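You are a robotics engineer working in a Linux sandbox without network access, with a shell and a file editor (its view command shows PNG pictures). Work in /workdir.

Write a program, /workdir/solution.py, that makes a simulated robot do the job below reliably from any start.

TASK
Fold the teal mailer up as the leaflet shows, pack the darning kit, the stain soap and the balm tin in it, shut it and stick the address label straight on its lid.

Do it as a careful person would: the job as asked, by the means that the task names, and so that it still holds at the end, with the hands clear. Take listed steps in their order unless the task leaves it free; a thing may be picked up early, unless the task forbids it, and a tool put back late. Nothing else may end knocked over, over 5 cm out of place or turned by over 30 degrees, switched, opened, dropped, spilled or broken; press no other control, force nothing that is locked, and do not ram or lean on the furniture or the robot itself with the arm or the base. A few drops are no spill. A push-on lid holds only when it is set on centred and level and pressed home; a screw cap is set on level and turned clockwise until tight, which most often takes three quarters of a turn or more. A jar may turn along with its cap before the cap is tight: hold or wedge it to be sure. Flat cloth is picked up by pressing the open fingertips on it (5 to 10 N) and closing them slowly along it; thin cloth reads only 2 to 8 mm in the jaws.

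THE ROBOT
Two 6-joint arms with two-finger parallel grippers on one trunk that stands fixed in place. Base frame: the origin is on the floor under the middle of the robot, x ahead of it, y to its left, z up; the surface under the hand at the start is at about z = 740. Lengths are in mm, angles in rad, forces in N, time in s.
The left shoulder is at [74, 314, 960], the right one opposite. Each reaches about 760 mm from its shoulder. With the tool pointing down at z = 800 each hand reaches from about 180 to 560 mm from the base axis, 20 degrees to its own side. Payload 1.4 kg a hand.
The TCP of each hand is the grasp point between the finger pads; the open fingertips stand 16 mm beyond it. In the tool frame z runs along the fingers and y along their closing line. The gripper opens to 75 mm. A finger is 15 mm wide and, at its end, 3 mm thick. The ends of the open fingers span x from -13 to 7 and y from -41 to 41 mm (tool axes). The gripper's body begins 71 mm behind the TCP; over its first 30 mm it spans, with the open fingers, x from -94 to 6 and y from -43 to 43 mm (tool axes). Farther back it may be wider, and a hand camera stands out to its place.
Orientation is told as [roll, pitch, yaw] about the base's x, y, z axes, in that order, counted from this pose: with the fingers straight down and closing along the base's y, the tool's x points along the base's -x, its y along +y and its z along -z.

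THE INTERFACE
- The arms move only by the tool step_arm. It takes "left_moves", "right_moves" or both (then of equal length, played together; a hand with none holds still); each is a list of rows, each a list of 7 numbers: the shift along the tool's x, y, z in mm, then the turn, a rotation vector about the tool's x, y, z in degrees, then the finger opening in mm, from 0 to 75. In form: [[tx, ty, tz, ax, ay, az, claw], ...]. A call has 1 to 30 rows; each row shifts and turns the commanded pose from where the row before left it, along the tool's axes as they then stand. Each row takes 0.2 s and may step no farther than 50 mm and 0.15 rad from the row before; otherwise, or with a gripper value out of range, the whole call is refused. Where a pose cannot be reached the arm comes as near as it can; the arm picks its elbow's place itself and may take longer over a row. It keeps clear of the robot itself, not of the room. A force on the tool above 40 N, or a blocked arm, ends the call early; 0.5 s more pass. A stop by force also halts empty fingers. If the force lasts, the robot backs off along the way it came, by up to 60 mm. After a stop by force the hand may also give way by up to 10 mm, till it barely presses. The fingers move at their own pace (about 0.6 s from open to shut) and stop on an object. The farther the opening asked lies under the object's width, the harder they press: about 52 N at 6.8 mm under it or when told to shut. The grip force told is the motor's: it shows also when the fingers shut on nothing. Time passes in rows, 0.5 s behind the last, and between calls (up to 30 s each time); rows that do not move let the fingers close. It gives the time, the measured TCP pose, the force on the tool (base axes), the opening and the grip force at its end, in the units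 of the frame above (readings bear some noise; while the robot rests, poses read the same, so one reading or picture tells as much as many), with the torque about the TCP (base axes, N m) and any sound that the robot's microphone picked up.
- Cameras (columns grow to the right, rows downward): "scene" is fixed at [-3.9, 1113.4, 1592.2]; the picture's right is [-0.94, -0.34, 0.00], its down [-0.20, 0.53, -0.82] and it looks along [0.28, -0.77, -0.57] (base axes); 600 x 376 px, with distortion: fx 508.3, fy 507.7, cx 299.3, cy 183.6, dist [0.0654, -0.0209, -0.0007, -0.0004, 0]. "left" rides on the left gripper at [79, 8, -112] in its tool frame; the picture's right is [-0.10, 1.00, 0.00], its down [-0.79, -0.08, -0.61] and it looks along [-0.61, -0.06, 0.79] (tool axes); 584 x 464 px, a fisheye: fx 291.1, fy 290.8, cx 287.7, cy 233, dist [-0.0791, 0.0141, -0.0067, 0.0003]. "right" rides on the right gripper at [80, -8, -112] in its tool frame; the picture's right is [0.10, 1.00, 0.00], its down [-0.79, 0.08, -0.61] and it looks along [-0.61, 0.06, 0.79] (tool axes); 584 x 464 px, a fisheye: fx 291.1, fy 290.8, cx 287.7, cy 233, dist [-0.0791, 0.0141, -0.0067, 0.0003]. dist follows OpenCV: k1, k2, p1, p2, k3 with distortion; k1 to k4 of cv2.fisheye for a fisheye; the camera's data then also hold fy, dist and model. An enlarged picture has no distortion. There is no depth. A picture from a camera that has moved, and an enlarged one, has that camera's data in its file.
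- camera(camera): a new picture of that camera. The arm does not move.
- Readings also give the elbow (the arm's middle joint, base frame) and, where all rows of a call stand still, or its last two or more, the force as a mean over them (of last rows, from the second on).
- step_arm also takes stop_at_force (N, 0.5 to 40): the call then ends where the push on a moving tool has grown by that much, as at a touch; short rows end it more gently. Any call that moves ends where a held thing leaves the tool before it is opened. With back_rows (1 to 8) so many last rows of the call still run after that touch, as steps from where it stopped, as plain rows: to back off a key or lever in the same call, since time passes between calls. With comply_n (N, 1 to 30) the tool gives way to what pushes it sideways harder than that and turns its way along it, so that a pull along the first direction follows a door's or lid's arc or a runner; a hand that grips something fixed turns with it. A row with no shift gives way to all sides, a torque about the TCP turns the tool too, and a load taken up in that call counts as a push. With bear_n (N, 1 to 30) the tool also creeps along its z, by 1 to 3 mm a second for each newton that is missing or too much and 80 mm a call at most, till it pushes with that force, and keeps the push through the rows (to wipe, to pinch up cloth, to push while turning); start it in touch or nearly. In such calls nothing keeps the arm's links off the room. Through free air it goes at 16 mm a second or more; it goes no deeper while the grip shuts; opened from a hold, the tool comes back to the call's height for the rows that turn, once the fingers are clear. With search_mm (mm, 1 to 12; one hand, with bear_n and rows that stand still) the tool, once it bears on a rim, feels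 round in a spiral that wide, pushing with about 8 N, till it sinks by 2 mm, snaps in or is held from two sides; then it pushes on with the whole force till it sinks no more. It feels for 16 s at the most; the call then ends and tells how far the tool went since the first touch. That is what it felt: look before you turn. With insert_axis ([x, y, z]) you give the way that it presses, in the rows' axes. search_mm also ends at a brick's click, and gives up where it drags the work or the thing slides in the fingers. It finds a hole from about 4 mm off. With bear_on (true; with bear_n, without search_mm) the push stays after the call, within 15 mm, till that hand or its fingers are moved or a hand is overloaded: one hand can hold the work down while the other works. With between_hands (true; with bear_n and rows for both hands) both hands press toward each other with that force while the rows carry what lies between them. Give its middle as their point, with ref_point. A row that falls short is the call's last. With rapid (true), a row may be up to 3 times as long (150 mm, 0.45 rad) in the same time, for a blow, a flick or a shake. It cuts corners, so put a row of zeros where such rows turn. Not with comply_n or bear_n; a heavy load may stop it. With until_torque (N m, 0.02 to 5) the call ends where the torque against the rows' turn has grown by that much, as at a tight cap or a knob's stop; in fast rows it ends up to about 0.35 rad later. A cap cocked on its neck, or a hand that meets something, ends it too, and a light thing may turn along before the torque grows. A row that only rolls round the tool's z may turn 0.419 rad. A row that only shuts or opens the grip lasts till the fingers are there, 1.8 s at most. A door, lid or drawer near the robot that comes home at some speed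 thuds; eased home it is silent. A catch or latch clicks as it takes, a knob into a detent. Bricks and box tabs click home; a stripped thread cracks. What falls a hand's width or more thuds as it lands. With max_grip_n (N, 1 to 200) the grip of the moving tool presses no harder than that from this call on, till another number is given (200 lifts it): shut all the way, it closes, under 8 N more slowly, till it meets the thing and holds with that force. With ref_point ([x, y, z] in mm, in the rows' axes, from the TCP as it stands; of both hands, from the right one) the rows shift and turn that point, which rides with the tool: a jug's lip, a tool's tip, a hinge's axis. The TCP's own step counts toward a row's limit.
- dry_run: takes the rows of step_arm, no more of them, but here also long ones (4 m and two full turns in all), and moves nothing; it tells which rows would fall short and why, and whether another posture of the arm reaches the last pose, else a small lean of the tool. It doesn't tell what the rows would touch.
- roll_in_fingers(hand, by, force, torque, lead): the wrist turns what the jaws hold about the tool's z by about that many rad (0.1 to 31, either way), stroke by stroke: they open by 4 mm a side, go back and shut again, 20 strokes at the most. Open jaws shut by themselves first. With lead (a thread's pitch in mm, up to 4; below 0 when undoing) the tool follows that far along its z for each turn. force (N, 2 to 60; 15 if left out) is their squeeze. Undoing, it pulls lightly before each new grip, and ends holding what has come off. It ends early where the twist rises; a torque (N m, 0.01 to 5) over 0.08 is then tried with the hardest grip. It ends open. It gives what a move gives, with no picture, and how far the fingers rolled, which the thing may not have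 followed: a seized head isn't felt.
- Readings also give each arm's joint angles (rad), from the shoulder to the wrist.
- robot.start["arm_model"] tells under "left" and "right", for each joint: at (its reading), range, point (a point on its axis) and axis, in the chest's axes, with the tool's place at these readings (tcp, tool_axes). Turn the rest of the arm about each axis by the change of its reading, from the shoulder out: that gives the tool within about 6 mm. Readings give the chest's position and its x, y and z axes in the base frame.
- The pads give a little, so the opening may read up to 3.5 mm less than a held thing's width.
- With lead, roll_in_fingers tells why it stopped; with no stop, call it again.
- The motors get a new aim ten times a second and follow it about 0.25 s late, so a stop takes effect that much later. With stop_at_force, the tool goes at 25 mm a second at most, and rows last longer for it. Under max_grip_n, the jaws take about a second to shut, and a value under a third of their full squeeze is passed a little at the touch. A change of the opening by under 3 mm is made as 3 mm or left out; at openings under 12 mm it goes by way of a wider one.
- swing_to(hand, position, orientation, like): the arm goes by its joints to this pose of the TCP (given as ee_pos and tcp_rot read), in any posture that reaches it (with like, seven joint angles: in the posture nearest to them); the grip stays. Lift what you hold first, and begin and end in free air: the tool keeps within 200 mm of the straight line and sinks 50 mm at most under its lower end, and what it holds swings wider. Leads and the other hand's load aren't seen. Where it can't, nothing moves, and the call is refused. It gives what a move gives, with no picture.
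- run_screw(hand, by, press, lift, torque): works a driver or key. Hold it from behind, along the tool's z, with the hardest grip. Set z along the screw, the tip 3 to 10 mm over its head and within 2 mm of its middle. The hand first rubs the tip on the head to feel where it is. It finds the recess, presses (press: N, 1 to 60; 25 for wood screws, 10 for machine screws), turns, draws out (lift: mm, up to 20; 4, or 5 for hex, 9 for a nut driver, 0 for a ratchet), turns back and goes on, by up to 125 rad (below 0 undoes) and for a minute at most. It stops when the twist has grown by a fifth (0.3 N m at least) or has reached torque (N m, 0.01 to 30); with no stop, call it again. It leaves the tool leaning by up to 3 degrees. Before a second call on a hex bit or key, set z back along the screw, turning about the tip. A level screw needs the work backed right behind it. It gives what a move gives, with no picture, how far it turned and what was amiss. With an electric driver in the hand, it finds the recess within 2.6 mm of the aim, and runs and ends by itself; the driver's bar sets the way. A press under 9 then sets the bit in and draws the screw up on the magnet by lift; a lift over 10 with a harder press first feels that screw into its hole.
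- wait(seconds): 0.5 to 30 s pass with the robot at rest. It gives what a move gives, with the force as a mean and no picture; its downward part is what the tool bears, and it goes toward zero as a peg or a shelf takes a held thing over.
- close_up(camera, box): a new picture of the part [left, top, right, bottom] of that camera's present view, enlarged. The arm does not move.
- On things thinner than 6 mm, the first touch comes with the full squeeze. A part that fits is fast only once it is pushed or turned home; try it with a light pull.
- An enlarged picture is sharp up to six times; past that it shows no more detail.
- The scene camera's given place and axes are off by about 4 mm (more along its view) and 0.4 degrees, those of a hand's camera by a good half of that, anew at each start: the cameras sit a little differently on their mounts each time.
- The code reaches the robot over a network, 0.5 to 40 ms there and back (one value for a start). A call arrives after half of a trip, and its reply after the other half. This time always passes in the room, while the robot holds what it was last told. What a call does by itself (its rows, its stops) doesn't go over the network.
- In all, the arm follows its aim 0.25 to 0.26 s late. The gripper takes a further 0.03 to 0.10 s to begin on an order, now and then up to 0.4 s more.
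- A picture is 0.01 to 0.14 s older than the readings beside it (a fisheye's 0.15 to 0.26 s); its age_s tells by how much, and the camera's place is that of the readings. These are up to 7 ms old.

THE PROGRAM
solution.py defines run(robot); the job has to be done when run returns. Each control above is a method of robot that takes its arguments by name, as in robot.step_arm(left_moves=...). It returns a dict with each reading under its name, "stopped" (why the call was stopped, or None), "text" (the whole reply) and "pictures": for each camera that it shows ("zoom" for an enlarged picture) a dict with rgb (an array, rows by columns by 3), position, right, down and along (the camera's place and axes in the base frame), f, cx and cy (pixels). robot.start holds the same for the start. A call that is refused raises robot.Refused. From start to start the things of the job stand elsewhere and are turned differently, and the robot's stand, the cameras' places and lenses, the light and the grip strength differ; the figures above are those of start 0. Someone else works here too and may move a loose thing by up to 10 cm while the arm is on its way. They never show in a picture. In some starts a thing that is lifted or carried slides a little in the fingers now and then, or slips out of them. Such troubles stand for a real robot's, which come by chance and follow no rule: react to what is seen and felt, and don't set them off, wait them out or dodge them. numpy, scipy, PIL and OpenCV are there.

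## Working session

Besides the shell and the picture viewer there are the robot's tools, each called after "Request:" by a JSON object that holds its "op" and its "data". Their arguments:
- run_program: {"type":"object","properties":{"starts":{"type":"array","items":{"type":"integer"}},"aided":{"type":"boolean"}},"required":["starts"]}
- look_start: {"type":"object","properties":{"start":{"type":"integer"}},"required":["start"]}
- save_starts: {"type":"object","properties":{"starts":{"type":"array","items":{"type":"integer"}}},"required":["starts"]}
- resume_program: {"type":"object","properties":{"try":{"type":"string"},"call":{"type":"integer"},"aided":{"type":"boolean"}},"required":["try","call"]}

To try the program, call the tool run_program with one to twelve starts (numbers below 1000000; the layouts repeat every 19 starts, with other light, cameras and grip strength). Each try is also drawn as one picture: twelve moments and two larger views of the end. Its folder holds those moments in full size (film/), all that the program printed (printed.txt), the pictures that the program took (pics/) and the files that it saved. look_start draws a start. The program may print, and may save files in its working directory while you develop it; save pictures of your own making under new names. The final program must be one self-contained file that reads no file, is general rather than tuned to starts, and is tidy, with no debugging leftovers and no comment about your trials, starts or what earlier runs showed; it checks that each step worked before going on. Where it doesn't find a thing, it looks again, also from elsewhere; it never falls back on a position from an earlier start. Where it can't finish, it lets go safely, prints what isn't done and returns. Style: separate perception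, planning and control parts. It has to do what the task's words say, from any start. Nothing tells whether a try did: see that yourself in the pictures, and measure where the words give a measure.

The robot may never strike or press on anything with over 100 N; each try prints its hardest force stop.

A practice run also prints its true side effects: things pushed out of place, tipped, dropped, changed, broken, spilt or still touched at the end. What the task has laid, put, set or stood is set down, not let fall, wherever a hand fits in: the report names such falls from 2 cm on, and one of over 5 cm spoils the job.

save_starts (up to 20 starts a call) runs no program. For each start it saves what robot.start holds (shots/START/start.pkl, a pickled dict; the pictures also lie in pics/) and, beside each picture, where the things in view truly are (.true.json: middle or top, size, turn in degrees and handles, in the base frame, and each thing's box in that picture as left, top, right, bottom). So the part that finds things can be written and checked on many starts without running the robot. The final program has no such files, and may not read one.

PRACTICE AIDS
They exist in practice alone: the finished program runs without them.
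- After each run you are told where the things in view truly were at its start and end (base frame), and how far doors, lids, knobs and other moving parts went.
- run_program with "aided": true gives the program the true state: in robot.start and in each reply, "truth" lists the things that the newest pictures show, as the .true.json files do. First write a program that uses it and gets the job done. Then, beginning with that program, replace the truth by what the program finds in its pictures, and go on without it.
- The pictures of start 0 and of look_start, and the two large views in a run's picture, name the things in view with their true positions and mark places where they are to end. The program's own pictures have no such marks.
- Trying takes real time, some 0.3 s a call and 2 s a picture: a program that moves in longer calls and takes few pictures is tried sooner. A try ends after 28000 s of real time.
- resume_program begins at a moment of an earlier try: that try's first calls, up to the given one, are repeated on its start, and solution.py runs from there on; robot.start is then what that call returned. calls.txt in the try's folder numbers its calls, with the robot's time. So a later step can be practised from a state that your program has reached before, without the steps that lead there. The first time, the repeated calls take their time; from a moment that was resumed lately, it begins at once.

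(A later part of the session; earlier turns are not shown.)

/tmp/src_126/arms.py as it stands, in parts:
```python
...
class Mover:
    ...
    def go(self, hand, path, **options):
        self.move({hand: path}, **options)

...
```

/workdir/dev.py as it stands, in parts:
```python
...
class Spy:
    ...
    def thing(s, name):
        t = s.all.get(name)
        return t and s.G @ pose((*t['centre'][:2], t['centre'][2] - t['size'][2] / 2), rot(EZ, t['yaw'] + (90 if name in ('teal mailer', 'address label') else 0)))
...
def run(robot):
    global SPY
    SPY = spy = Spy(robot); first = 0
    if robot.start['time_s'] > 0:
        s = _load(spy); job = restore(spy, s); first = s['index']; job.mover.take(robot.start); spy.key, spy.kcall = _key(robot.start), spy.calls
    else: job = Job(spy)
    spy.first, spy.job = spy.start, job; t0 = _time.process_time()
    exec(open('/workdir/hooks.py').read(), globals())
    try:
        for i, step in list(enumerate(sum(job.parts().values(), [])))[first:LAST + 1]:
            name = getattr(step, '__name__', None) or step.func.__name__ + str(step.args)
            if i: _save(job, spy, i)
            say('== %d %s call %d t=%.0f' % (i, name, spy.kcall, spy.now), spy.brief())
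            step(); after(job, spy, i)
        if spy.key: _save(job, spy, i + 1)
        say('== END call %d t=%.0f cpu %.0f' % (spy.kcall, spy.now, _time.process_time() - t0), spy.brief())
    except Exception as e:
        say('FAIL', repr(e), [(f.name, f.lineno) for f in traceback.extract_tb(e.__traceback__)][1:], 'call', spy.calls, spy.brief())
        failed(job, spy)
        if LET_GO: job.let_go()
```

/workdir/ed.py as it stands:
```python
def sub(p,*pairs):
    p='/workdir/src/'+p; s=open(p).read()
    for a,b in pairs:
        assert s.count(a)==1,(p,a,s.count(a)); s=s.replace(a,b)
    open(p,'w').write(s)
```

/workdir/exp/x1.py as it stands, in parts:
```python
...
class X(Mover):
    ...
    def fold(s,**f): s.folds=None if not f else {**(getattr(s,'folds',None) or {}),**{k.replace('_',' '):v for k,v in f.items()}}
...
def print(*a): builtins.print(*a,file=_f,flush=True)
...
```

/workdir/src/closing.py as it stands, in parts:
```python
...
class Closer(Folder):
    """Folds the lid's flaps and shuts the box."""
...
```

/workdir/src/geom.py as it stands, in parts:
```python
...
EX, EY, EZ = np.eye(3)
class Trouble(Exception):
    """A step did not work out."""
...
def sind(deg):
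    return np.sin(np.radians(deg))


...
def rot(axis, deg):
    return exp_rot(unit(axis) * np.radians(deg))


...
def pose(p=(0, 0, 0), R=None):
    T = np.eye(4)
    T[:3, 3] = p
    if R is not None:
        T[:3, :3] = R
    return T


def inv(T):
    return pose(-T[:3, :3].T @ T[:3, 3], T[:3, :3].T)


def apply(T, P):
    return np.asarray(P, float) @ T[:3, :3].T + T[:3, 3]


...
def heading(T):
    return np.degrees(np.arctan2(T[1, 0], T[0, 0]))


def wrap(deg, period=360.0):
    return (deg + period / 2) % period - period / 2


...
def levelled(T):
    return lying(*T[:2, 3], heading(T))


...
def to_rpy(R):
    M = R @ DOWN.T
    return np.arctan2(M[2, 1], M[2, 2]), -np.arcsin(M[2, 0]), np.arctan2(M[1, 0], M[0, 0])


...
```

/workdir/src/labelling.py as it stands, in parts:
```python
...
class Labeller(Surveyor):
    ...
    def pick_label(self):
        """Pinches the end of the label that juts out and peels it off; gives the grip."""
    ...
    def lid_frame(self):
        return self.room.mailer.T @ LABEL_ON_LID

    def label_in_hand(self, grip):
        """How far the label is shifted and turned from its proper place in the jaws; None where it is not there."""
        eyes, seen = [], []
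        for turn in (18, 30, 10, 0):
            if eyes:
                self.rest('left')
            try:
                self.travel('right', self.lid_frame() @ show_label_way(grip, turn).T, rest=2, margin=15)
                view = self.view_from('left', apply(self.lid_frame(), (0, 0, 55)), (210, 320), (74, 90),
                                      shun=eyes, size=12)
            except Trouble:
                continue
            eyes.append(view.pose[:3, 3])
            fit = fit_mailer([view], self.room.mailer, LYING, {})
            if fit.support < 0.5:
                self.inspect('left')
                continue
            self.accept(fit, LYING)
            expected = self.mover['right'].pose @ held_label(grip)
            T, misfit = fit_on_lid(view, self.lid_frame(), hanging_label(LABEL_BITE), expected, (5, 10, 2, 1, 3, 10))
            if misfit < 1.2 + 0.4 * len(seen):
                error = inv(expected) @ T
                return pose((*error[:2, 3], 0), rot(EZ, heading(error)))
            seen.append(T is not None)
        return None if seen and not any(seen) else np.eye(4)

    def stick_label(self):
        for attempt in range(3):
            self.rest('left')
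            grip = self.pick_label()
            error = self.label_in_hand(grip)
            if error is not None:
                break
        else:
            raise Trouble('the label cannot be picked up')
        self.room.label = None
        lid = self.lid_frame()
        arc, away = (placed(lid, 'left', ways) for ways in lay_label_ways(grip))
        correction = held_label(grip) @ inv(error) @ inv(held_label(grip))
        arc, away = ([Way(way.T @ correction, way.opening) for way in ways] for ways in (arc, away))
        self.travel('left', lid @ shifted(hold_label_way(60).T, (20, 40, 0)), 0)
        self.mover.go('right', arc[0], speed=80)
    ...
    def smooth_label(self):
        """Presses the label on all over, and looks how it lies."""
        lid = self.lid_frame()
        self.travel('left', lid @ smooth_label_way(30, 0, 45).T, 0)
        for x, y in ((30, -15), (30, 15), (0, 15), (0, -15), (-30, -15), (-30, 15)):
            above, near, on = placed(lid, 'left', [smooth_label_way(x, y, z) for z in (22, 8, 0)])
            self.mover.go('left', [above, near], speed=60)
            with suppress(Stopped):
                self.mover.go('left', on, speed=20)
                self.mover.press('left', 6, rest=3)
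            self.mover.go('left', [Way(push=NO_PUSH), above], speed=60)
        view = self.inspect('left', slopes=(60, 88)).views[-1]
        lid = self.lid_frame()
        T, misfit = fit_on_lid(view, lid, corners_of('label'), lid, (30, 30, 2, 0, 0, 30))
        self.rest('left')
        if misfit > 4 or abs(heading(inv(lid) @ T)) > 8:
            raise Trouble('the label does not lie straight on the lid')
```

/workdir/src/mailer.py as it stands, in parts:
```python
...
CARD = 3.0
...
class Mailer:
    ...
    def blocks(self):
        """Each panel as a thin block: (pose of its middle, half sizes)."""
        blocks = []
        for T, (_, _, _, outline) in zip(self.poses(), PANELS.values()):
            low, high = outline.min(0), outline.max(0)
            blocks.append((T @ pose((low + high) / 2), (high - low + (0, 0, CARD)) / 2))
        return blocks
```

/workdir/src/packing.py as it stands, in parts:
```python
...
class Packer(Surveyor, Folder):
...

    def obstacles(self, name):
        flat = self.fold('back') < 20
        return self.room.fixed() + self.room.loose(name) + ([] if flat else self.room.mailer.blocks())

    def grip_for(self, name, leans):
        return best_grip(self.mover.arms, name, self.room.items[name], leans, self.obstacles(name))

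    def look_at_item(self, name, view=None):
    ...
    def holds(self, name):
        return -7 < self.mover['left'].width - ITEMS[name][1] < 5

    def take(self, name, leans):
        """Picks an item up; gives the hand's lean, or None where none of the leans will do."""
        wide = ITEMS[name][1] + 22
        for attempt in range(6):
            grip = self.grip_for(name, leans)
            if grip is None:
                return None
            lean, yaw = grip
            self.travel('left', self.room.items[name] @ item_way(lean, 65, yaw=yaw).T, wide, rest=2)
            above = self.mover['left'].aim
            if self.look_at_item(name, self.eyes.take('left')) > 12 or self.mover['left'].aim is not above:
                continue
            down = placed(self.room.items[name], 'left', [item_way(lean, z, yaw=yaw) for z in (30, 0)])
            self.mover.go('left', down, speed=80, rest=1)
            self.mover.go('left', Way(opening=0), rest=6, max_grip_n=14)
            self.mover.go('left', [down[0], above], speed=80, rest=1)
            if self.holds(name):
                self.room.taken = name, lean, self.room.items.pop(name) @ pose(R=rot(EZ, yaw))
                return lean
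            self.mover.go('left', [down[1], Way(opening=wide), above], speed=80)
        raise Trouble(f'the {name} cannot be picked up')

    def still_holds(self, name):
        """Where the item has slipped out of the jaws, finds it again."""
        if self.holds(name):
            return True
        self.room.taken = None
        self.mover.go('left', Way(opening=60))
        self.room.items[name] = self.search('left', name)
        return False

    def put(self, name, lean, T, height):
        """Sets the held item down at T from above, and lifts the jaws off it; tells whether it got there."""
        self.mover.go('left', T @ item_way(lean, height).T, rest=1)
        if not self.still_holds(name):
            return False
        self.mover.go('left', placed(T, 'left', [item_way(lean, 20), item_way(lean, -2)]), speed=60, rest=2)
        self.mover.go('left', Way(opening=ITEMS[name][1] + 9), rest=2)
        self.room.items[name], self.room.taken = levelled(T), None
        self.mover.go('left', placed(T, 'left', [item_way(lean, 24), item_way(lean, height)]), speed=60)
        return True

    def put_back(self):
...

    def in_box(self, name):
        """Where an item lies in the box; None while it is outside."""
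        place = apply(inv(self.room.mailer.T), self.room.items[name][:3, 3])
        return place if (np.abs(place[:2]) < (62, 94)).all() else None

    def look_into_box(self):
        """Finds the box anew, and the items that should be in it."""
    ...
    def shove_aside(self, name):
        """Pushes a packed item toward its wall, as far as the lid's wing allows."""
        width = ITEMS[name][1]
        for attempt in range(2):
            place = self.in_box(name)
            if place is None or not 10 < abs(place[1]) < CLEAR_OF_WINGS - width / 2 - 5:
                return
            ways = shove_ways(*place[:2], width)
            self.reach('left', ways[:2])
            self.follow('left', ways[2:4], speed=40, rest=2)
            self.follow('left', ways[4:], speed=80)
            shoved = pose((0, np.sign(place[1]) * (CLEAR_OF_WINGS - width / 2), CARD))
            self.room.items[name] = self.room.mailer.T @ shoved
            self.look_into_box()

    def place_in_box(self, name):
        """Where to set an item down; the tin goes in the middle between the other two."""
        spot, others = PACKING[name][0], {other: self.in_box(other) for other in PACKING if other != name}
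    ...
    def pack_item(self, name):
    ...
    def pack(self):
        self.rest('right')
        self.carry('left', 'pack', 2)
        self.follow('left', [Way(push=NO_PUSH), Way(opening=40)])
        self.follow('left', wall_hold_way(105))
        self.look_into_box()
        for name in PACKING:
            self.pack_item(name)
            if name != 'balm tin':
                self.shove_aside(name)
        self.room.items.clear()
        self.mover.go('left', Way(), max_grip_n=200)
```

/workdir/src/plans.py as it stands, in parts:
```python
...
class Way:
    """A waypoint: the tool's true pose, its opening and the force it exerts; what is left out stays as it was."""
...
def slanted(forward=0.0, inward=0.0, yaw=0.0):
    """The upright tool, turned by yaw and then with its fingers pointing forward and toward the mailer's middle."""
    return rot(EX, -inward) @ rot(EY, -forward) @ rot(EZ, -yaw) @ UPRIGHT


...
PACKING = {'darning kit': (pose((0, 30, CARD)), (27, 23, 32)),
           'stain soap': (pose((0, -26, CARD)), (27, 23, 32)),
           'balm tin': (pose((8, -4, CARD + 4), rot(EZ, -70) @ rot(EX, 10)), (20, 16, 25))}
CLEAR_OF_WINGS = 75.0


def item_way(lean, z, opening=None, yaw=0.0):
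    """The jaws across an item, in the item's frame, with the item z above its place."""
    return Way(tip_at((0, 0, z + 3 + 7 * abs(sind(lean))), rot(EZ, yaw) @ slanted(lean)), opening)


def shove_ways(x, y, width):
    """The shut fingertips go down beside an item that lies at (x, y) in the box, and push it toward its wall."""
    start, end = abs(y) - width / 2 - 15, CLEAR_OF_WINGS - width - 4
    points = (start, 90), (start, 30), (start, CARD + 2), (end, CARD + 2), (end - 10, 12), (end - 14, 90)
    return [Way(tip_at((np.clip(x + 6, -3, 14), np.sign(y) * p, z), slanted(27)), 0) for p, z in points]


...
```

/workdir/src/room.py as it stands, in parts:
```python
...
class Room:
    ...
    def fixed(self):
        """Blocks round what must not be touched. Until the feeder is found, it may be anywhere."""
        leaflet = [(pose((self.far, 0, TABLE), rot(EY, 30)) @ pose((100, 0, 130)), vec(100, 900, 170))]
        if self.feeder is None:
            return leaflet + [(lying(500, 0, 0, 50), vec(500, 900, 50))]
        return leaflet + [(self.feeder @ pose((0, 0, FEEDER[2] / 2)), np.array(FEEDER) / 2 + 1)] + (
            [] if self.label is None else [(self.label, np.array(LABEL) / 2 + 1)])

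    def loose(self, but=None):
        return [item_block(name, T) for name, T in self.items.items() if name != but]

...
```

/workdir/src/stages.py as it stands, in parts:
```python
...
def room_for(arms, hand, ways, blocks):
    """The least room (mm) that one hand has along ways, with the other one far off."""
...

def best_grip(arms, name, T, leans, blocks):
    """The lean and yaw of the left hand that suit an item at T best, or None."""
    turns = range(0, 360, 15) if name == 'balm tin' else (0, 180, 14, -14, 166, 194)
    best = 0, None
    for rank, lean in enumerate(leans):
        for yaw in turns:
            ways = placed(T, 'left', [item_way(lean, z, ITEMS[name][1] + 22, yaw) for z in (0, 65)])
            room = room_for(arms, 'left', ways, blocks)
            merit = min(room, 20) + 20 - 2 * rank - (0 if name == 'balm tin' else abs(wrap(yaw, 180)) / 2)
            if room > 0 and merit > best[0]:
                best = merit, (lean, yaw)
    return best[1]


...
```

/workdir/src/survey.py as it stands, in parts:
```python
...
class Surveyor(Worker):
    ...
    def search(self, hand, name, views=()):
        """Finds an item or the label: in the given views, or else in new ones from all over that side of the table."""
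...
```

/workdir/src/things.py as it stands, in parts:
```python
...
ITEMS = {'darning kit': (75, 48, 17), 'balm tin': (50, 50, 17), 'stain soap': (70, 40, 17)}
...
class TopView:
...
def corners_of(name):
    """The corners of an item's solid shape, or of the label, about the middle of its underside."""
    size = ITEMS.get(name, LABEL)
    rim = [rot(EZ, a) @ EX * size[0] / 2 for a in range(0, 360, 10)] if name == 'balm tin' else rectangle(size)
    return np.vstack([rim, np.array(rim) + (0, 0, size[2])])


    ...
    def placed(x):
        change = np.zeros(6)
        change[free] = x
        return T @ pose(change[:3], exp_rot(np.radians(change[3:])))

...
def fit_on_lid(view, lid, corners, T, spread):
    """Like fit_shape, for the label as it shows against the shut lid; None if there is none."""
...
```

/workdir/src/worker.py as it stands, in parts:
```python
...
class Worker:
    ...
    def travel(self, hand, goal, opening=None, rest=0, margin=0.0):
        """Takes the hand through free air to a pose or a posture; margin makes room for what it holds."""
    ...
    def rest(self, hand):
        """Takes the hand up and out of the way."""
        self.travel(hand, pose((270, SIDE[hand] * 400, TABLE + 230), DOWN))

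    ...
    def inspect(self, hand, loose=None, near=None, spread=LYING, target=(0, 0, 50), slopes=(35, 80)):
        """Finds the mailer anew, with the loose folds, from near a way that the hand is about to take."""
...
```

```bash
cd /workdir && grep -n "def levelled" -A4 src/geom.py && grep -n "item_way\|CLEAR_OF_WINGS\|best_grip\|still_holds" src/*.py hooks.py dev.py | cut -c1-140 && cat > /tmp/e1.py <<'EOF'
import sys; sys.path.insert(0,'/workdir')
from ed import sub
sub('plans.py',
("CLEAR_OF_WINGS = 75.0\n", ""),
('''def item_way(lean, z, opening=None, yaw=0.0):''', '''def item_way(lean, z, opening=None):'''),
('''7 * abs(sind(lean))), rot(EZ, yaw) @ slanted(lean)), opening)
''', '''7 * abs(sind(lean))), slanted(lean)), opening)


def shoved_y(y, width):
    """How far aside an item on that side of the box may lie, with room left for the lid's wing."""
    return 72 - width / 2 if y > 0 else width / 2 - 77
'''),
("abs(y) - width / 2 - 15, CLEAR_OF_WINGS - width - 4", "abs(y) - width / 2 - 15, abs(shoved_y(y, width)) - width / 2 - 4"),
)
sub('stages.py',
('''def best_grip(arms, name, T, leans, blocks):
    """The lean and yaw of the left hand that suit an item at T best, or None."""
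    turns = range(0, 360, 15) if name == 'balm tin' else (0, 180, 14, -14, 166, 194)
    best = 0, None
    for rank, lean in enumerate(leans):
        for yaw in turns:
            ways = placed(T, 'left', [item_way(lean, z, ITEMS[name][1] + 22, yaw) for z in (0, 65)])
            room = room_for(arms, 'left', ways, blocks)
            merit = min(room, 20) + 20 - 2 * rank - (0 if name == 'balm tin' else abs(wrap(yaw, 180)) / 2)
            if room > 0 and merit > best[0]:
                best = merit, (lean, yaw)
    return best[1]
''', '''def best_grip(arms, name, T, leans, blocks, cramped):
    """The left hand's best lean and opening for an item at T, and how the jaws stand to the item; or None."""
    turns = range(0, 360, 15) if name == 'balm tin' else (0, 180, 14, -14, 166, 194)
    spare, tilts, needed = (14, (0, 12, -12), -4) if cramped else (22, (0,), 0)
    opening, best = ITEMS[name][1] + spare, (0, None)
    for (rank, lean), yaw, tilt in product(enumerate(leans), turns, tilts):
        stand = pose((0, 0, abs(tilt) / 3), rot(EZ, yaw) @ rot(EX, tilt))
        room = room_for(arms, 'left', placed(T @ stand, 'left', [item_way(lean, z, opening) for z in (0, 65)]), blocks)
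        merit = min(room, 20) + 20 - 2 * rank - (0 if name == 'balm tin' else abs(wrap(yaw, 180)) / 2)
        if room > needed and merit > best[0]:
            best = merit, (lean, opening, stand)
    return best[1]
'''))
sub('packing.py',
('''    def obstacles(self, name):
        flat = self.fold('back') < 20
        return self.room.fixed() + self.room.loose(name) + ([] if flat else self.room.mailer.blocks())

    def grip_for(self, name, leans):
        return best_grip(self.mover.arms, name, self.room.items[name], leans, self.obstacles(name))
''', '''    def box_is_up(self):
        return self.fold('back') > 20

    def in_box(self, name):
        """Where an item lies in the box; None while it is outside."""
        place = apply(inv(self.room.mailer.T), self.room.items[name][:3, 3])
        return place if self.box_is_up() and (np.abs(place[:2]) < (62, 94)).all() else None

    def obstacles(self, name):
        return self.room.fixed() + self.room.loose(name) + (self.room.mailer.blocks() if self.box_is_up() else [])

    def grip_for(self, name, leans):
        cramped = self.in_box(name) is not None
        return best_grip(self.mover.arms, name, self.room.items[name], leans, self.obstacles(name), cramped)
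'''),
('''        wide = ITEMS[name][1] + 22
''', ''),
('''            lean, yaw = grip
            self.travel('left', self.room.items[name] @ item_way(lean, 65, yaw=yaw).T, wide, rest=2)
''', '''            lean, wide, stand = grip
            self.travel('left', self.room.items[name] @ stand @ item_way(lean, 65).T, wide, rest=2)
'''),
('''placed(self.room.items[name], 'left', [item_way(lean, z, yaw=yaw) for z in (30, 0)])''',
 '''placed(self.room.items[name] @ stand, 'left', [item_way(lean, z) for z in (30, 0)])'''),
('''self.room.items.pop(name) @ pose(R=rot(EZ, yaw))''', '''self.room.items.pop(name) @ stand'''),
('''        raise Trouble(f'the {name} cannot be picked up')

    def still_holds(self, name):
        """Where the item has slipped out of the jaws, finds it again."""
        if self.holds(name):
            return True
        self.room.taken = None
        self.mover.go('left', Way(opening=60))
        self.room.items[name] = self.search('left', name)
        return False

    def put(self, name, lean, T, height):
        """Sets the held item down at T from above, and lifts the jaws off it; tells whether it got there."""
        self.mover.go('left', T @ item_way(lean, height).T, rest=1)
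        if not self.still_holds(name):
            return False
        self.mover.go('left', placed(T, 'left', [item_way(lean, 20), item_way(lean, -2)]), speed=60, rest=2)
        self.mover.go('left', Way(opening=ITEMS[name][1] + 9), rest=2)
        self.room.items[name], self.room.taken = levelled(T), None
        self.mover.go('left', placed(T, 'left', [item_way(lean, 24), item_way(lean, height)]), speed=60)
        return True
''', '''        if self.in_box(name) is None:
            raise Trouble(f'the {name} cannot be picked up')
        return None

    def put(self, name, lean, T, height):
        """Sets the held item down at T from above; tells whether it got there, and finds it again where it did not."""
        above, low, down, clear = placed(T, 'left', [item_way(lean, z) for z in (height, 20, -2, 24)])
        for way, speed in ((above, 150), (low, 60)):
            self.mover.go('left', way, speed=speed, rest=1)
            if not self.holds(name):
                print(f'The {name} has slipped out of the jaws.')
                self.room.taken = None
                self.mover.go('left', [above, Way(opening=60)], speed=60)
                self.room.items[name] = self.search('left', name)
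                return False
        self.mover.go('left', down, speed=60, rest=2)
        self.mover.go('left', Way(opening=ITEMS[name][1] + 9), rest=2)
        self.room.items[name], self.room.taken = levelled(T), None
        self.mover.go('left', [clear, above], speed=60)
        return True
'''),
('''    def in_box(self, name):
        """Where an item lies in the box; None while it is outside."""
        place = apply(inv(self.room.mailer.T), self.room.items[name][:3, 3])
        return place if (np.abs(place[:2]) < (62, 94)).all() else None

''', ''),
('''abs(place[1]) < CLEAR_OF_WINGS - width / 2 - 5:''', '''abs(place[1]) < abs(shoved_y(place[1], width)) - 5:'''),
('''            shoved = pose((0, np.sign(place[1]) * (CLEAR_OF_WINGS - width / 2), CARD))
            self.room.items[name] = self.room.mailer.T @ shoved
''', '''            self.room.items[name] = self.room.mailer.T @ pose((0, shoved_y(place[1], width), CARD))
'''),
('''        for attempt in range(6):
            if self.in_box(name) is not None:
                return
            lean = self.take(name, PACKING[name][1])
            if lean is None:
''', '''        """Sets an item down at its place in the box; one that falls in is taken up again if the jaws fit round it."""
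        for attempt in range(6):
            lean = self.take(name, PACKING[name][1])
            if lean is None and self.in_box(name) is not None:
                print(f'The {name} is left in the box as it has fallen.')
                return
            if lean is None:
'''),
('''                self.look_into_box()
        raise Trouble(f'the {name} cannot be packed')''', '''                self.look_into_box()
                if self.in_box(name) is not None:
                    return
        raise Trouble(f'the {name} cannot be packed')'''),
)
sub('labelling.py',
('''        eyes, seen = [], []
''', '''        eyes, seen, best = [], [], (3.0, np.eye(4))
'''),
('''            if misfit < 1.2 + 0.4 * len(seen):
                error = inv(expected) @ T
                return pose((*error[:2, 3], 0), rot(EZ, heading(error)))
            seen.append(T is not None)
        return None if seen and not any(seen) else np.eye(4)

    def stick_label(self):
        for attempt in range(3):
            self.rest('left')
            grip = self.pick_label()
            error = self.label_in_hand(grip)
            if error is not None:
                break
        else:
            raise Trouble('the label cannot be picked up')
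        self.room.label = None
        lid = self.lid_frame()
''', '''            seen.append(T is not None)
            if misfit < best[0]:
                error = inv(expected) @ T
                best = misfit, pose((*error[:2, 3], 0), rot(EZ, heading(error)))
            if misfit < 0.8 + 0.4 * len(seen):
                break
        return None if seen and not any(seen) else best[1]

    def label_on_lid(self):
        """The label's pose on the lid, or None where it is not there, and the misfit."""
        view = self.inspect('left', slopes=(60, 88)).views[-1]
        lid = self.lid_frame()
        return fit_on_lid(view, lid, corners_of('label'), lid, (30, 30, 2, 0, 0, 30))

    def lay_label(self, grip, error):
        """The right hand lays the label down, and a left fingertip holds it there while the jaws come off its glue."""
        lid = self.lid_frame()
'''),
('''        self.rest('right')

    def smooth_label(self):''', '''        self.rest('right')

    def stick_label(self):
        grip = error = None
        for attempt in range(4):
            self.rest('left')
            if error is None:
                grip = self.pick_label()
            else:
                self.mover.go('right', Way(opening=0), rest=3)
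            error = self.label_in_hand(grip)
            if error is not None:
                self.lay_label(grip, error)
                if self.label_on_lid()[0] is not None:
                    self.room.label = None
                    return
        raise Trouble('the label cannot be brought onto the lid')

    def smooth_label(self):'''),
('''        view = self.inspect('left', slopes=(60, 88)).views[-1]
        lid = self.lid_frame()
        T, misfit = fit_on_lid(view, lid, corners_of('label'), lid, (30, 30, 2, 0, 0, 30))
        self.rest('left')
        if misfit > 4 or abs(heading(inv(lid) @ T)) > 8:''', '''        T, misfit = self.label_on_lid()
        self.rest('left')
        if misfit > 4 or abs(heading(inv(self.lid_frame()) @ T)) > 8:'''),
)
EOF
python3 /tmp/e1.py && sed -n 150,213p src/things.py && cat build.py dev.py | head -150
```

```text
108:def levelled(T):
109-    return lying(*T[:2, 3], heading(T))
110-
111-
112-def from_rpy(rpy):
src/packing.py:16:        return best_grip(self.mover.arms, name, self.room.items[name], leans, self.obstacles(name))
src/packing.py:40:            self.travel('left', self.room.items[name] @ item_way(lean, 65, yaw=yaw).T, wide, rest=2)
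src/packing.py:44:            down = placed(self.room.items[name], 'left', [item_way(lean, z, yaw=yaw) for z in (30, 0)])
src/packing.py:54:    def still_holds(self, name):
src/packing.py:65:        self.mover.go('left', T @ item_way(lean, height).T, rest=1)
src/packing.py:66:        if not self.still_holds(name):
src/packing.py:68:        self.mover.go('left', placed(T, 'left', [item_way(lean, 20), item_way(lean, -2)]), speed=60, rest=2)
src/packing.py:71:        self.mover.go('left', placed(T, 'left', [item_way(lean, 24), item_way(lean, height)]), speed=60)
src/packing.py:78:            self.travel('left', T @ item_way(lean, 50).T, margin=20)
src/packing.py:107:            self.travel('left', spot @ item_way(lean, 50).T, margin=20)
src/packing.py:139:            if place is None or not 10 < abs(place[1]) < CLEAR_OF_WINGS - width / 2 - 5:
src/packing.py:145:            shoved = pose((0, np.sign(place[1]) * (CLEAR_OF_WINGS - width / 2), CARD))
src/packing.py:166:            self.approach({'left': Way(shifted(spot @ item_way(lean, 100).T, (-10, 90, 0)))}, {'lid': 4}, margin=20)
src/plans.py:307:CLEAR_OF_WINGS = 75.0
src/plans.py:310:def item_way(lean, z, opening=None, yaw=0.0):
src/plans.py:317:    start, end = abs(y) - width / 2 - 15, CLEAR_OF_WINGS - width - 4
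src/stages.py:138:    packing = [Way(spot @ item_way(leans[0], z).T, 56) for spot, leans in PACKING.values() for z in (0, 80)]
src/stages.py:200:def best_grip(arms, name, T, leans, blocks):
src/stages.py:206:            ways = placed(T, 'left', [item_way(lean, z, ITEMS[name][1] + 22, yaw) for z in (0, 65)])
src/stages.py:259:            ways = placed(T, 'left', [item_way(a, z, 75) for a in (lean, PACKING[name][1][0]) for z in (0, 65)])
    """
    ways = np.array([(cosd(a), sind(a)) for a in range(0, 360, 10)])
    free, spread = np.array(spread) > 0, np.array(spread, float)

    def placed(x):
        change = np.zeros(6)
        change[free] = x
        return T @ pose(change[:3], exp_rot(np.radians(change[3:])))

    def errors(x):
        P = apply(placed(x), corners)
        return np.concatenate([((view.project(P) @ ways.T).max(0) - (rim @ ways.T).max(0)) / view.scale(P.mean(0))
                               for view, rim in patches] + [1.5 * x / spread[free]])

    best = min((least_squares(errors, np.r_[np.zeros(5), yaw][free], loss='soft_l1') for yaw in yaws),
               key=lambda solved: solved.cost)
    return placed(best.x), float(np.sqrt(np.mean(best.fun ** 2)))


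def fit_solid(views, name, T, reach=130.0, partly=False):
    """The level pose near T of an item or of the label on its feeder, and the misfit (mm); None if unseen."""
    patches = [(v, rim) for v in views for rim in [blob_near(v, name, T, reach, partly)] if rim is not None]
    if not patches:
        return None, np.inf
    yaws = (0,) if name in ('label', 'balm tin') else (0, 60, -60)
    return fit_shape(patches, corners_of(name), T, (1000, 1000, 0, 0, 0, 1000), yaws)


def hanging_label(bite):
    """The corners of the label as it droops from the jaws, about the fingertips."""
    middle = np.cumsum([(-bite, 0, 0)] + [LABEL[0] / 3 * vec(cosd(a), 0, -sind(a)) for a in (0, 8, 12)], 0)
    return np.vstack([middle + (0, s * LABEL[1] / 2, 0) for s in (1, -1)])


def fit_on_lid(view, lid, corners, T, spread):
    """Like fit_shape, for the label as it shows against the shut lid; None if there is none."""
    edge = rectangle((124, 198))
    outline = view.project(apply(lid, np.linspace(edge, np.roll(edge, -1, 0), 5, axis=1).reshape(-1, 3)))
    inside = cv2.fillPoly(np.zeros(view.red.shape, np.uint8), [np.int32(outline)], 1) > 0
    dark, light = np.percentile(view.red[inside], (30, 96)) if inside.any() else (0, 0)
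    mask = np.uint8(inside & (view.red > (dark + light) / 2) & (view.teal < TEAL))
    rim = max(rims(solid_parts(mask, view.scale(T[:3, 3]), 4)), key=area, default=None)
    if light < 1.5 * dark + 10 or rim is None or area(rim) < 0.3 * area(view.project(apply(T, corners))):
        return None, np.inf
    return fit_shape([(view, rim)], corners, T, spread)


def bare_table(views):
    """A top view's map of where there is nothing but the table or the blank on it."""
    top = TopView(views, [2.0 * (colour_mask(v, v.table, 'table') | (v.teal > TEAL)) - 1 for v in views])
    return cv2.morphologyEx(np.uint8((top.map > 0) & top.seen), cv2.MORPH_CLOSE, np.ones((7, 7), np.uint8))


def is_bare(table, points):
    cells = np.int32(np.round((points[:, :2] - (TopView.X[0], TopView.Y[0])) / TopView.CELL))
    return ((cells >= 0) & (cells < table.shape)).all() and table[cells[:, 0], cells[:, 1]].all()


def leaflet_foot(table, blank):
    """How far ahead the table is bare behind the blank, where the leaflet stands."""
    X, end = TopView.X, apply(blank, [(316, 67, 0), (316, -67, 0)])
    ahead = X > end[:, 0].max() + 10
    taken = table[ahead][:, np.abs(TopView.Y - end[:, 1].mean()) < 150] == 0
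    return np.percentile(np.where(taken.any(0), X[ahead][taken.argmax(0)], X[-1]), 35)
"""build.py [dev]: joins src/ into solution.py"""
import re,sys,os
PARTS=[('GEOMETRY AND MODELS',['geom','mailer']),('PERCEPTION',['camera','outline','things','eyes']),('PLANNING',['body','room','plans','stages']),('CONTROL',['arms','worker','survey','folding','packing','closing','labelling','job'])]
head=open('src/head.txt').read() if os.path.exists('src/head.txt') else ''
imports=set(); out=[]
for title,mods in PARTS:
    out.append('# '+'-'*118+'\n# '+title+'\n# '+'-'*118+'\n')
    for m in mods:
        if not os.path.exists(f'src/{m}.py'): continue
        body=[]
        for l in open(f'src/{m}.py'):
            if re.match(r'from \w+ import \*',l): continue
            if re.match(r'(import|from) ',l): imports.add(l.strip()); continue
            body.append(l)
        out.append(''.join(body).strip('\n')+'\n\n')
std=sorted(i for i in imports if i.split()[1] in('re','functools','itertools','contextlib')); rest=sorted(imports-set(std),key=lambda i:(i.startswith('from'),i))
text=head+'\n'.join(sorted(std,key=lambda i:(i.startswith('from'),i)))+'\n\n'+'\n'.join(rest)+'\n\n'+'\n'.join(out).rstrip('\n')+'\n'
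if 'dev' in sys.argv: text+=open('dev.py').read()
open('solution.py','w').write(text); compile(text,'solution.py','exec'); print(text.count('\n'),'lines')


# DEVELOPMENT HARNESS
import os, sys, pickle, time as _time, traceback, builtins
np.set_printoptions(precision=1, suppress=True, linewidth=220)
_log = open('log.txt', 'w')
def say(*a): builtins.print(*a, file=_log, flush=True)
SHORT = {'front wall': 'front', 'back wall': 'back', 'tuck flap': 'tuck'}
def _short(n):
    n = n[12:]; n = SHORT.get(n, n)
    return n.replace(' lid wing', ' wing').replace(' wall top', ' top').replace(' wall', '')
def _abbr(n): return {'front': 'F', 'back': 'B', 'lid': 'L', 'tuck': 'T'}.get(n) or ''.join(w[0] for w in n.split())
def _fs(f): return ' '.join('%s%.0f' % (_abbr(k), v) for k, v in f.items() if abs(v) > 1.5)
def _key(r): return '%.1f_%.0f_%.0f' % (r['time_s'], sum(r['left_ee_pos']), sum(r['right_ee_pos']))
class Spy:
    def __init__(s, robot):
        s.robot, s.start, s.truth, s.all, s.calls, s.key, s.kcall, s.G = robot, dict(robot.start), [], {}, 0, None, 0, np.eye(4)
        s.Refused = getattr(robot, 'Refused', Exception); s.note(robot.start); s.now = robot.start['time_s']
    def note(s, r):
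        if r.get('truth'):
            s.truth = r['truth']; s.all.update({t['name']: t for t in r['truth']})
        s.now = r.get('time_s', 0) or getattr(s, 'now', 0)
    def __getattr__(s, name):
        def call(**k):
            r = getattr(s.robot, name)(**k); s.calls += 1; s.note(r)
            if name == 'step_arm':
                s.key, s.kcall, s.last = _key(r), s.calls, r
                bad = [l for l in r['text'].split('\n') if 'out of reach' in l]
                if r['stopped'] or bad: say('   STOP call', s.calls, (r['stopped'] or '')[:60], r['left_wrist_force'], r['right_wrist_force'], r['left_grasp_force'], r['right_grasp_force'], [b[:200] for b in bad], _where())
                for l in r['text'].split('\n'):
                    if l.startswith('heard'): say('   ', l, _where())
            return r
        return call
    def thing(s, name):
        t = s.all.get(name)
        return t and s.G @ pose((*t['centre'][:2], t['centre'][2] - t['size'][2] / 2), rot(EZ, t['yaw'] + (90 if name in ('teal mailer', 'address label') else 0)))
    def folds(s): return {_short(t['name']): t['now'] for t in s.truth if 'now' in t and t['name'].startswith('teal')}
    def brief(s):
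        T = s.thing('teal mailer'); f = s.folds()
        return '' if T is None else 'TRUE %.0f,%.0f,%.0f t%g %s' % (T[0, 3], T[1, 3], heading(T), s.all['teal mailer']['tilt'], _fs({k: f[k] for k in PANELS if k in f}))
def _where(): return '<'.join('%s:%d' % (f.name, f.lineno) for f in traceback.extract_stack()[::-1] if f.name not in ('_where', 'call', 'send', 'play', 'move', 'go', 'swing', 'run', '<module>', 'wrapped', 'attempt'))[:70]
def _err(T, U, period=360): return 'none' if T is None or U is None else '%s %.0f' % ((inv(U) @ T)[:3, 3], wrap(heading(T) - heading(U), period))
def _save(job, spy, index):
    state = dict(index=index, G=spy.G, all=spy.all, calls=spy.kcall, start={k: v for k, v in spy.first.items() if k != 'truth'},
                 arms={h: {k: v for k, v in vars(a).items() if k != 'chain'} for h, a in job.mover.arms.items()},
                 eyes=(job.eyes.mount, job.eyes.scene_error, job.eyes.table), mailer=(job.room.mailer.T, job.room.mailer.folds),
                 room={k: v for k, v in vars(job.room).items() if k != 'mailer'},
                 job={k: v for k, v in vars(job).items() if k not in ('mover', 'eyes', 'room')})
    os.makedirs('/tmp/states', exist_ok=True); pickle.dump(state, open('/tmp/states/' + spy.key, 'wb')); pickle.dump(state, open('state%02d.pkl' % index, 'wb'))
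def _load(spy):
    want = np.array(_key(spy.start).split('_'), float)
    near = [f for f in os.listdir('/tmp/states') if (np.abs(np.array(f.split('_'), float) - want) <= (.25, 1, 1)).all()]
    return pickle.load(open(max(('/tmp/states/' + f for f in near), key=os.path.getmtime), 'rb'))
def restore(spy, s):
    spy.start, spy.G, spy.all, spy.calls = s['start'], s['G'], s['all'] | spy.all, s['calls']; job = Job(spy)
    for h, v in s['arms'].items(): vars(job.mover[h]).update(v)
    job.eyes.mount, job.eyes.scene_error, job.eyes.table = s['eyes']
    vars(job.room).update(s['room']); job.room.mailer = Mailer(*s['mailer']); vars(job).update(s['job'])
    return job
def run(robot):
    global SPY
    SPY = spy = Spy(robot); first = 0
    if robot.start['time_s'] > 0:
        s = _load(spy); job = restore(spy, s); first = s['index']; job.mover.take(robot.start); spy.key, spy.kcall = _key(robot.start), spy.calls
    else: job = Job(spy)
    spy.first, spy.job = spy.start, job; t0 = _time.process_time()
    exec(open('/workdir/hooks.py').read(), globals())
    try:
        for i, step in list(enumerate(sum(job.parts().values(), [])))[first:LAST + 1]:
            name = getattr(step, '__name__', None) or step.func.__name__ + str(step.args)
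            if i: _save(job, spy, i)
            say('== %d %s call %d t=%.0f' % (i, name, spy.kcall, spy.now), spy.brief())
            step(); after(job, spy, i)
        if spy.key: _save(job, spy, i + 1)
        say('== END call %d t=%.0f cpu %.0f' % (spy.kcall, spy.now, _time.process_time() - t0), spy.brief())
    except Exception as e:
        say('FAIL', repr(e), [(f.name, f.lineno) for f in traceback.extract_tb(e.__traceback__)][1:], 'call', spy.calls, spy.brief())
        failed(job, spy)
        if LET_GO: job.let_go()
```

```bash
cd /workdir && python3 build.py dev && ls /tmp/states | wc -l && awk 'length>120' src/*.py | head; ls /tmp/x.py 2>&1
```

```text
2957 lines
2874
ls: cannot access '/tmp/x.py': No such file or directory
```

Request:
{"op": "resume_program", "data": {"try": "158_start150", "call": 236, "aided": true}}

```text
start 150: the program ran to its end; ended at 957 s after 216 calls; force stops 0; side effects: none; picture: runs/164_start150/film.png
truly, at the start (base frame, mm): teal mailer middle [261.0, 33.0, 741.0], turned -65.0 degrees; darning kit middle [353.0, 478.0, 748.0], turned -140.0 degrees; teal mailer inside top [265.0, 34.0, 743.0], turned -65.0 degrees; stain soap middle [351.0, 321.0, 748.0], turned 84.0 degrees; balm tin middle [426.0, 351.0, 748.0], turned -6.0 degrees; address label middle [428.0, -316.0, 815.0], turned -58.0 degrees; teal mailer right outer wall middle [321.0, -91.0, 741.0], turned to 0.0 degrees (shut 90.0, open 0.0); teal mailer front wall middle [173.0, -9.0, 741.0], turned to 0.0 degrees (shut 90.0, open 0.0); teal mailer right front ear middle [230.0, -125.0, 741.0], turned to -0.0 degrees (shut 90.0, open 0.0); teal mailer right wall top middle [337.0, -125.0, 741.0], turned to 0.0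 degrees (shut 90.0, open 0.0); teal mailer back wall middle [350.0, 75.0, 741.0], turned to -0.0 degrees (shut 90.0, open 0.0); teal mailer right back ear middle [404.0, -42.0, 741.0], turned to 0.0 degrees (shut 90.0, open 0.0); teal mailer right inner wall middle [353.0, -158.0, 741.0], turned to 0.0 degrees (shut 90.0, open 0.0); teal mailer left outer wall middle [202.0, 157.0, 741.0], turned to 0.0 degrees (shut 90.0, open 0.0); teal mailer right lid wing middle [488.0, 11.0, 741.0], turned to 0.0 degrees (shut 90.0, open 0.0); teal mailer lid middle [437.0, 116.0, 741.0], turned to -0.0 degrees (shut 90.0, open 0.0)
truly, at the end (base frame, mm): address label middle [372.0, 105.0, 809.0], turned -81.0 degrees; teal mailer left wall top middle [356.0, 209.0, 809.0], turned to 92.2 degrees (shut 90.0, open 0.0); teal mailer left outer wall middle [356.0, 212.0, 776.0], turned to 89.6 degrees (shut 90.0, open 0.0); teal mailer left inner wall middle [357.0, 205.0, 776.0], turned to 87.2 degrees (shut 90.0, open 0.0); label feeder middle [460.0, -295.0, 777.0], turned -58.0 degrees; teal mailer lid middle [373.0, 110.0, 807.0], turned to 91.1 degrees (shut 90.0, open 0.0); teal mailer front wall middle [309.0, 99.0, 775.0], turned to 89.4 degrees (shut 90.0, open 0.0); teal mailer tuck flap middle [312.0, 100.0, 774.0], turned to 88.5 degrees (shut 90.0, open 0.0); teal mailer back wall middle [435.0, 120.0, 776.0], turned to 91.0 degrees (shut 90.0, open 0.0); teal mailer right lid wing middle [387.0, 24.0, 782.0], turned to 101.7 degrees (shut 90.0, open 0.0); teal mailer right wall top middle [389.0, 11.0, 809.0], turned to 91.6 degrees (shut 90.0, open 0.0); teal mailer right inner wall middle [388.0, 15.0, 776.0], turned to 87.8 degrees (shut 90.0, open 0.0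)
truly, parts that move: teal mailer right outer wall turns from 90 (shut) to 0 (open) degrees: 0 at the start, 0 to 90.3 on the way, 89.6 at the end; teal mailer front wall turns from 90 (shut) to 0 (open) degrees: 0 at the start, 0 to 89.5 on the way, 89.4 at the end; teal mailer right front ear turns from 90 (shut) to 0 (open) degrees: -0 at the start, -4.3 to 150.3 on the way, 89.6 at the end; teal mailer right wall top turns from 90 (shut) to 0 (open) degrees: 0 at the start, 0 to 98.1 on the way, 91.6 at the end; teal mailer back wall turns from 90 (shut) to 0 (open) degrees: -0 at the start, -0 to 161.9 on the way, 91 at the end; teal mailer right back ear turns from 90 (shut) to 0 (open) degrees: 0 at the start, -77.5 to 159.3 on the way, 89.6 at the end; teal mailer right inner wall turns from 90 (shut) to 0 (open) degrees: 0 at the start, 0 to 103.5 on the way, 87.8 at the end; teal mailer left outer wall turns from 90 (shut) to 0 (open) degrees: 0 at the start, -0.1 to 90.4 on the way, 89.6 at the end
```

```bash
cd /workdir && cat runs/164_start150/printed.txt; cut -c1-170 runs/164_start150/log.txt | grep -v "weak\|label c... misfit"
```

```text
== 15 pack call 236 t=523 TRUE 413,153,10 t0 lbe90 lo90 lt94 li87 rfe90 rbe90 ro90 rt92 ri87
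  fit1 c243 v1 sup 0.93 n223 err [-0.4 -2.3 -0. ] -1 L0~1/-0 15<inspect:2081<look_into_box:2553<p
  item darning kit moved 1 err [-0.8  1.8  0. ] -0
  fit2 c250 v1 sup 0.77 n222 err [-0.7 -1.5 -0.9] -1 L1~1/-0 15<approach:2092<pack_item:2592<pack
  fit3 c257 v1 sup 0.90 n232 err [ 0.3 -0.6 -0.4] -1 L-0~1/-0 15<inspect:2081<look_into_box:2553<p
  fit4 c263 v1 sup 0.92 n230 err [ 0.  -0.6  0.2] -1 L1~1/-0 15<inspect:2081<look_into_box:2553<s
  item stain soap moved 4 err [-0.5 -4.7  0. ] -1
  fit5 c270 v1 sup 0.94 n243 err [-0.6 -1.  -0.8] -1 L2~1/-0 15<approach:2092<pack_item:2592<pack
  fit6 c279 v2 sup 0.84 n234 err [ 4.2 -1.   0.1] -1 L3~0/-0 15<inspect:2081<look_into_box:2553<p
  fit7 c285 v1 sup 0.84 n135 err [ 3.1 -1.1 -0.1] -2 L2~1/-0 15<inspect:2081<look_into_box:2553<s
  item balm tin moved 2 err [ 4.4 -1.5  0. ] 12
  fit8 c293 v1 sup 0.87 n186 err [ 0.3 -0.8  0.1] 0 L1~1/-0 15<approach:2092<pack_item:2592<pack
  fit9 c300 v1 sup 0.83 n134 err [ 4.1 -1.8  0.5] -1 L2~1/-0 15<inspect:2081<look_into_box:2553<p
== 16 crease_tuck call 301 t=656 TRUE 403,102,-9 t0 F89 lw-8 lt93 rfe90 ro90 rt92 ri87
  fit10 c303 v1 sup 0.96 n248 err [-0.8 -0.7  0.2] -1 B89~1/89 L-1~2/-0 15<inspect:2081<hold_wall:2414<creas
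  fit11 c305 v1 sup 0.91 n276 err [-1.2  0.1 -0.7] -1  15<approach:2092<hold_wall:2415<crea
  pinch left 8.7 True
  fit12 c311 v1 sup 0.91 n172 err [ 2.8 -0.8 -0.5] -2 L1~1/? T1~3/0 15<inspect:2081<inspect_held:2315<in
   STOP call 314 stopped in row 14 (right hand): the held thing left the tool [1.1, -0.3, 0.4] [-0.3, 0.1, -0.3] 58.5 1.9 [] _move:43<follow:2023<twist:2638<crease_tuck:2
  fit13 c319 v1 sup 0.88 n212 err [ 0.2 -2.1  0.1] -0 L-1~1/-0 T52~1/50 15<inspect:2081<inspect_held:2315<in
== 17 fold_wings call 322 t=697 TRUE 403,6,0 t0 F89 B89 lfe90 lbe90 lw-8 lo90 lt93 li87 ri87
  fit14 c324 v1 sup 0.83 n189 err [ 2.6  0.7 -0.1] -2 L0~1/-1 rw-1~2/0 15<inspect:2081<inspect_held:2315<in
  fit15 c331 v1 sup 0.93 n222 err [-1.4 -2.7  0.1] -0 L-0~1/? rw53~2/46 15<inspect:2081<inspect_held:2315<in
  fit16 c338 v1 sup 0.95 n236 err [-0.5 -0.7 -0.1] -1 L-2~0/-0 lw-1~3/-8 15<inspect:2081<inspect_lid:2629<twi
  fit17 c345 v1 sup 0.92 n223 err [-0.6  0.1 -0.2] -0 L-2~0/-0 lw46~2/44 15<inspect:2081<inspect_lid:2629<twi
== 18 shut_lid call 350 t=771 TRUE 393,15,0 t0 B90 T46 lw103 lt92 rfe90 rw172 ro90 rt92 ri87
  fit18 c354 v1 sup 0.86 n192 err [-4.  -2.7 -0.6] -0 L43~1/41 T45~2/46 15<inspect:2081<shut_lid:2694<_run_c
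  fit19 c361 v1 sup 0.95 n268 err [ 0.6 -1.7 -1.4] -0 L45~0/42 T110~2/115 15<inspect:2081<tighten_knee:2683<sh
  fit20 c368 v2 sup 0.85 n399 err [-3.1 -1.5 -1.6] -0 L86~1/91 15<inspect:2081<press_lid:2710<shut_
== 19 stick_label call 373 t=826 TRUE 390,28,-3 t0 F89 B91 L91 T88 lbe90 lw102 lo90 lt92 li87 rt92
  fit21 c400 v2 sup 0.75 n294 err [-2.3 -0.5 -0.8] -0  15<inspect:2081<label_in_hand:2767<s
  fit22 c404 v1 sup 0.71 n110 err [-3.8 -1.2 -0.8] -0  15<label_in_hand:2769<stick_label:28
  label c404 onlid misfit 1.9 (array([ 9.8, -6.1, -1.6]), array([-2.7,  0.1, -1.2])) eye [ 12.  28. 271.] true in box [  7.  -8. 130.] 29.0 47
  fit23 c408 v1 sup 0.76 n112 err [ 0.6 -1.7 -1.5] -2  15<label_in_hand:2769<stick_label:28
  label c408 onlid misfit 2.0 (array([15.5, -8. ,  0.1]), array([-5.7, -0.3,  0.5])) eye [-72.  -4. 268.] true in box [  5. -10. 126.] 9.0 47
  fit24 c412 v1 sup 0.76 n118 err [-3.  -1.3 -1.3] -0  15<label_in_hand:2769<stick_label:28
  label c412 onlid misfit 2.0 (array([13.4, -6.7, -0.6]), array([-3.9,  0.6, -1.9])) eye [-22.  37. 311.] true in box [  7. -11. 126.] -3.0 47
  fit25 c424 v2 sup 0.86 n359 err [-1.6 -0.9 -1.4] -1  15<inspect:2081<label_on_lid:2782<st
  label c424 onlid misfit 0.5 (array([-1.8, -4.8,  0.8]), array([0. , 0. , 1.3])) eye [-127.  -58.  221.] true in box [-2. -5. 70.] 0.0 2
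== 20 smooth_label call 423 t=917 TRUE 365,112,9 t0 F89 B91 L91 T88 lw102 lt92 rfe90 rw102 rt92 ri88
  fit26 c451 v1 sup 0.91 n236 err [-0.5 -0.5 -1.3] 0  15<inspect:2081<label_on_lid:2782<sm
  label c451 onlid misfit 0.4 (array([-2.9, -4.2,  1.1]), array([ 0. ,  0. , -0.5])) eye [-97.  13. 233.] true in box [-2. -5. 70.] 0.0 2
== END call 452 t=957 cpu 20 TRUE 365,112,9 t0 F89 B91 L91 T88 lbe90 lw102 lo90 lt92 li87
```

```bash
cd /workdir && cat > /tmp/x.py <<'EOF'
LAST = 18
def _items(tag):
    U = inv(SPY.thing('teal mailer'))
    say(tag, *['%s %s %.0f t%s |' % (n, apply(U, SPY.thing(n)[:3, 3]).round(), heading(U @ SPY.thing(n)), SPY.all[n]['tilt']) for n in ITEMS])
_ct = Closer.crease_tuck
def crease_tuck(job):
    _items('before')
    for n in ITEMS: job.room.items[n] = levelled(SPY.thing(n))
    job.room.items['balm tin'] = job.search('left', 'balm tin')
    g = job.grip_for('balm tin', PACKING['balm tin'][1]); say('grip', g and (g[:2], np.degrees(to_rpy(g[2][:3, :3]))))
    job.pack_item('balm tin')
    _items('after')
    job.room.items.clear(); job.mover.go('left', Way(), max_grip_n=200)
    _ct(job); _items('tucked')
Closer.crease_tuck = crease_tuck
EOF
```

```text
(no output)
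```

Request:
{"op": "resume_program", "data": {"try": "158_start150", "call": 303, "aided": true}}

```text
start 150: the program crashed; ended at 660 s after 0 calls; force stops 0; side effects: cp balm was dropped, not set down; balm tin was let fall 9 cm into its place; picture: runs/165_start150/film.png
truly, at the start (base frame, mm): teal mailer middle [261.0, 33.0, 741.0], turned -65.0 degrees; darning kit middle [353.0, 478.0, 748.0], turned -140.0 degrees; teal mailer inside top [265.0, 34.0, 743.0], turned -65.0 degrees; stain soap middle [351.0, 321.0, 748.0], turned 84.0 degrees; balm tin middle [426.0, 351.0, 748.0], turned -6.0 degrees; address label middle [428.0, -316.0, 815.0], turned -58.0 degrees; teal mailer right outer wall middle [321.0, -91.0, 741.0], turned to 0.0 degrees (shut 90.0, open 0.0); teal mailer front wall middle [173.0, -9.0, 741.0], turned to 0.0 degrees (shut 90.0, open 0.0); teal mailer right front ear middle [230.0, -125.0, 741.0], turned to -0.0 degrees (shut 90.0, open 0.0); teal mailer right wall top middle [337.0, -125.0, 741.0], turned to 0.0 degrees (shut 90.0, open 0.0); teal mailer back wall middle [350.0, 75.0, 741.0], turned to -0.0 degrees (shut 90.0, open 0.0); teal mailer right back ear middle [404.0, -42.0, 741.0], turned to 0.0 degrees (shut 90.0, open 0.0); teal mailer right inner wall middle [353.0, -158.0, 741.0], turned to 0.0 degrees (shut 90.0, open 0.0); teal mailer left outer wall middle [202.0, 157.0, 741.0], turned to 0.0 degrees (shut 90.0, open 0.0); teal mailer right lid wing middle [488.0, 11.0, 741.0], turned to 0.0 degrees (shut 90.0, open 0.0); teal mailer lid middle [437.0, 116.0, 741.0], turned to -0.0 degrees (shut 90.0, open 0.0)
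truly, at the end (base frame, mm): teal mailer middle [411.0, 99.0, 741.0], turned -99.0 degrees; darning kit middle [416.0, 146.0, 751.0], turned 168.0 degrees; teal mailer inside top [415.0, 99.0, 743.0], turned -99.0 degrees; stain soap middle [405.0, 50.0, 751.0], turned -6.0 degrees; balm tin middle [400.0, 98.0, 751.0], turned -90.0 degrees; address label middle [428.0, -316.0, 815.0], turned -58.0 degrees; teal mailer front wall middle [347.0, 109.0, 775.0], turned to 89.3 degrees (shut 90.0, open 0.0); teal mailer lid middle [476.0, 89.0, 872.0], turned to -0.2 degrees (shut 90.0, open 0.0); teal mailer right wall top middle [395.0, 0.0, 809.0], turned to 92.5 degrees (shut 90.0, open 0.0); teal mailer left wall top middle [426.0, 198.0, 809.0], turned to 92.7 degrees (shut 90.0, open 0.0); teal mailer tuck flap middle [477.0, 89.0, 965.0], turned to 0.0 degrees (shut 90.0, open 0.0); teal mailer right inner wall middle [396.0, 4.0, 776.0], turned to 86.9 degrees (shut 90.0, open 0.0); teal mailer left front ear middle [391.0, 204.0, 775.0], turned to 89.6 degrees (shut 90.0, open 0.0); teal mailer right outer wall middle [395.0, -3.0, 776.0], turned to 89.6 degrees (shut 90.0, open 0.0); teal mailer left inner wall middle [426.0, 195.0, 776.0], turned to 86.7 degrees (shut 90.0, open 0.0); teal mailer right lid wing middle [458.0, -27.0, 873.0], turned to 0.2 degrees (shut 90.0, open 0.0)
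truly, parts that move: teal mailer right outer wall turns from 90 (shut) to 0 (open) degrees: 0 at the start, 0 to 89.6 on the way, 89.6 at the end; teal mailer front wall turns from 90 (shut) to 0 (open) degrees: 0 at the start, 0 to 89.3 on the way, 89.3 at the end; teal mailer right front ear turns from 90 (shut) to 0 (open) degrees: -0 at the start, -0 to -0 on the way, -0 at the end; teal mailer right wall top turns from 90 (shut) to 0 (open) degrees: 0 at the start, 0 to 92.5 on the way, 92.5 at the end; teal mailer back wall turns from 90 (shut) to 0 (open) degrees: -0 at the start, -0 to 89.3 on the way, 89.3 at the end; teal mailer right back ear turns from 90 (shut) to 0 (open) degrees: 0 at the start, 0 to 0 on the way, 0 at the end; teal mailer right inner wall turns from 90 (shut) to 0 (open) degrees: 0 at the start, 0 to 86.9 on the way, 86.9 at the end; teal mailer left outer wall turns from 90 (shut) to 0 (open) degrees: 0 at the start, 0 to 90.3 on the way, 89.6 at the end
Traceback (most recent call last):
  File "solution.py", line 2942, in run
    s = _load(spy); job = restore(spy, s); first = s['index']; job.mover.take(robot.start); spy.key, spy.kcall = _key(robot.start), spy.calls
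  File "solution.py", line 2931, in _load
    return pickle.load(open(max(('/tmp/states/' + f for f in near), key=os.path.getmtime), 'rb'))
                            ~~~^^^^^^^^^^^^^^^^^^^^^^^^^^^^^^^^^^^^^^^^^^^^^^^^^^^^^^^^^^
ValueError: max() iterable argument is empty
```

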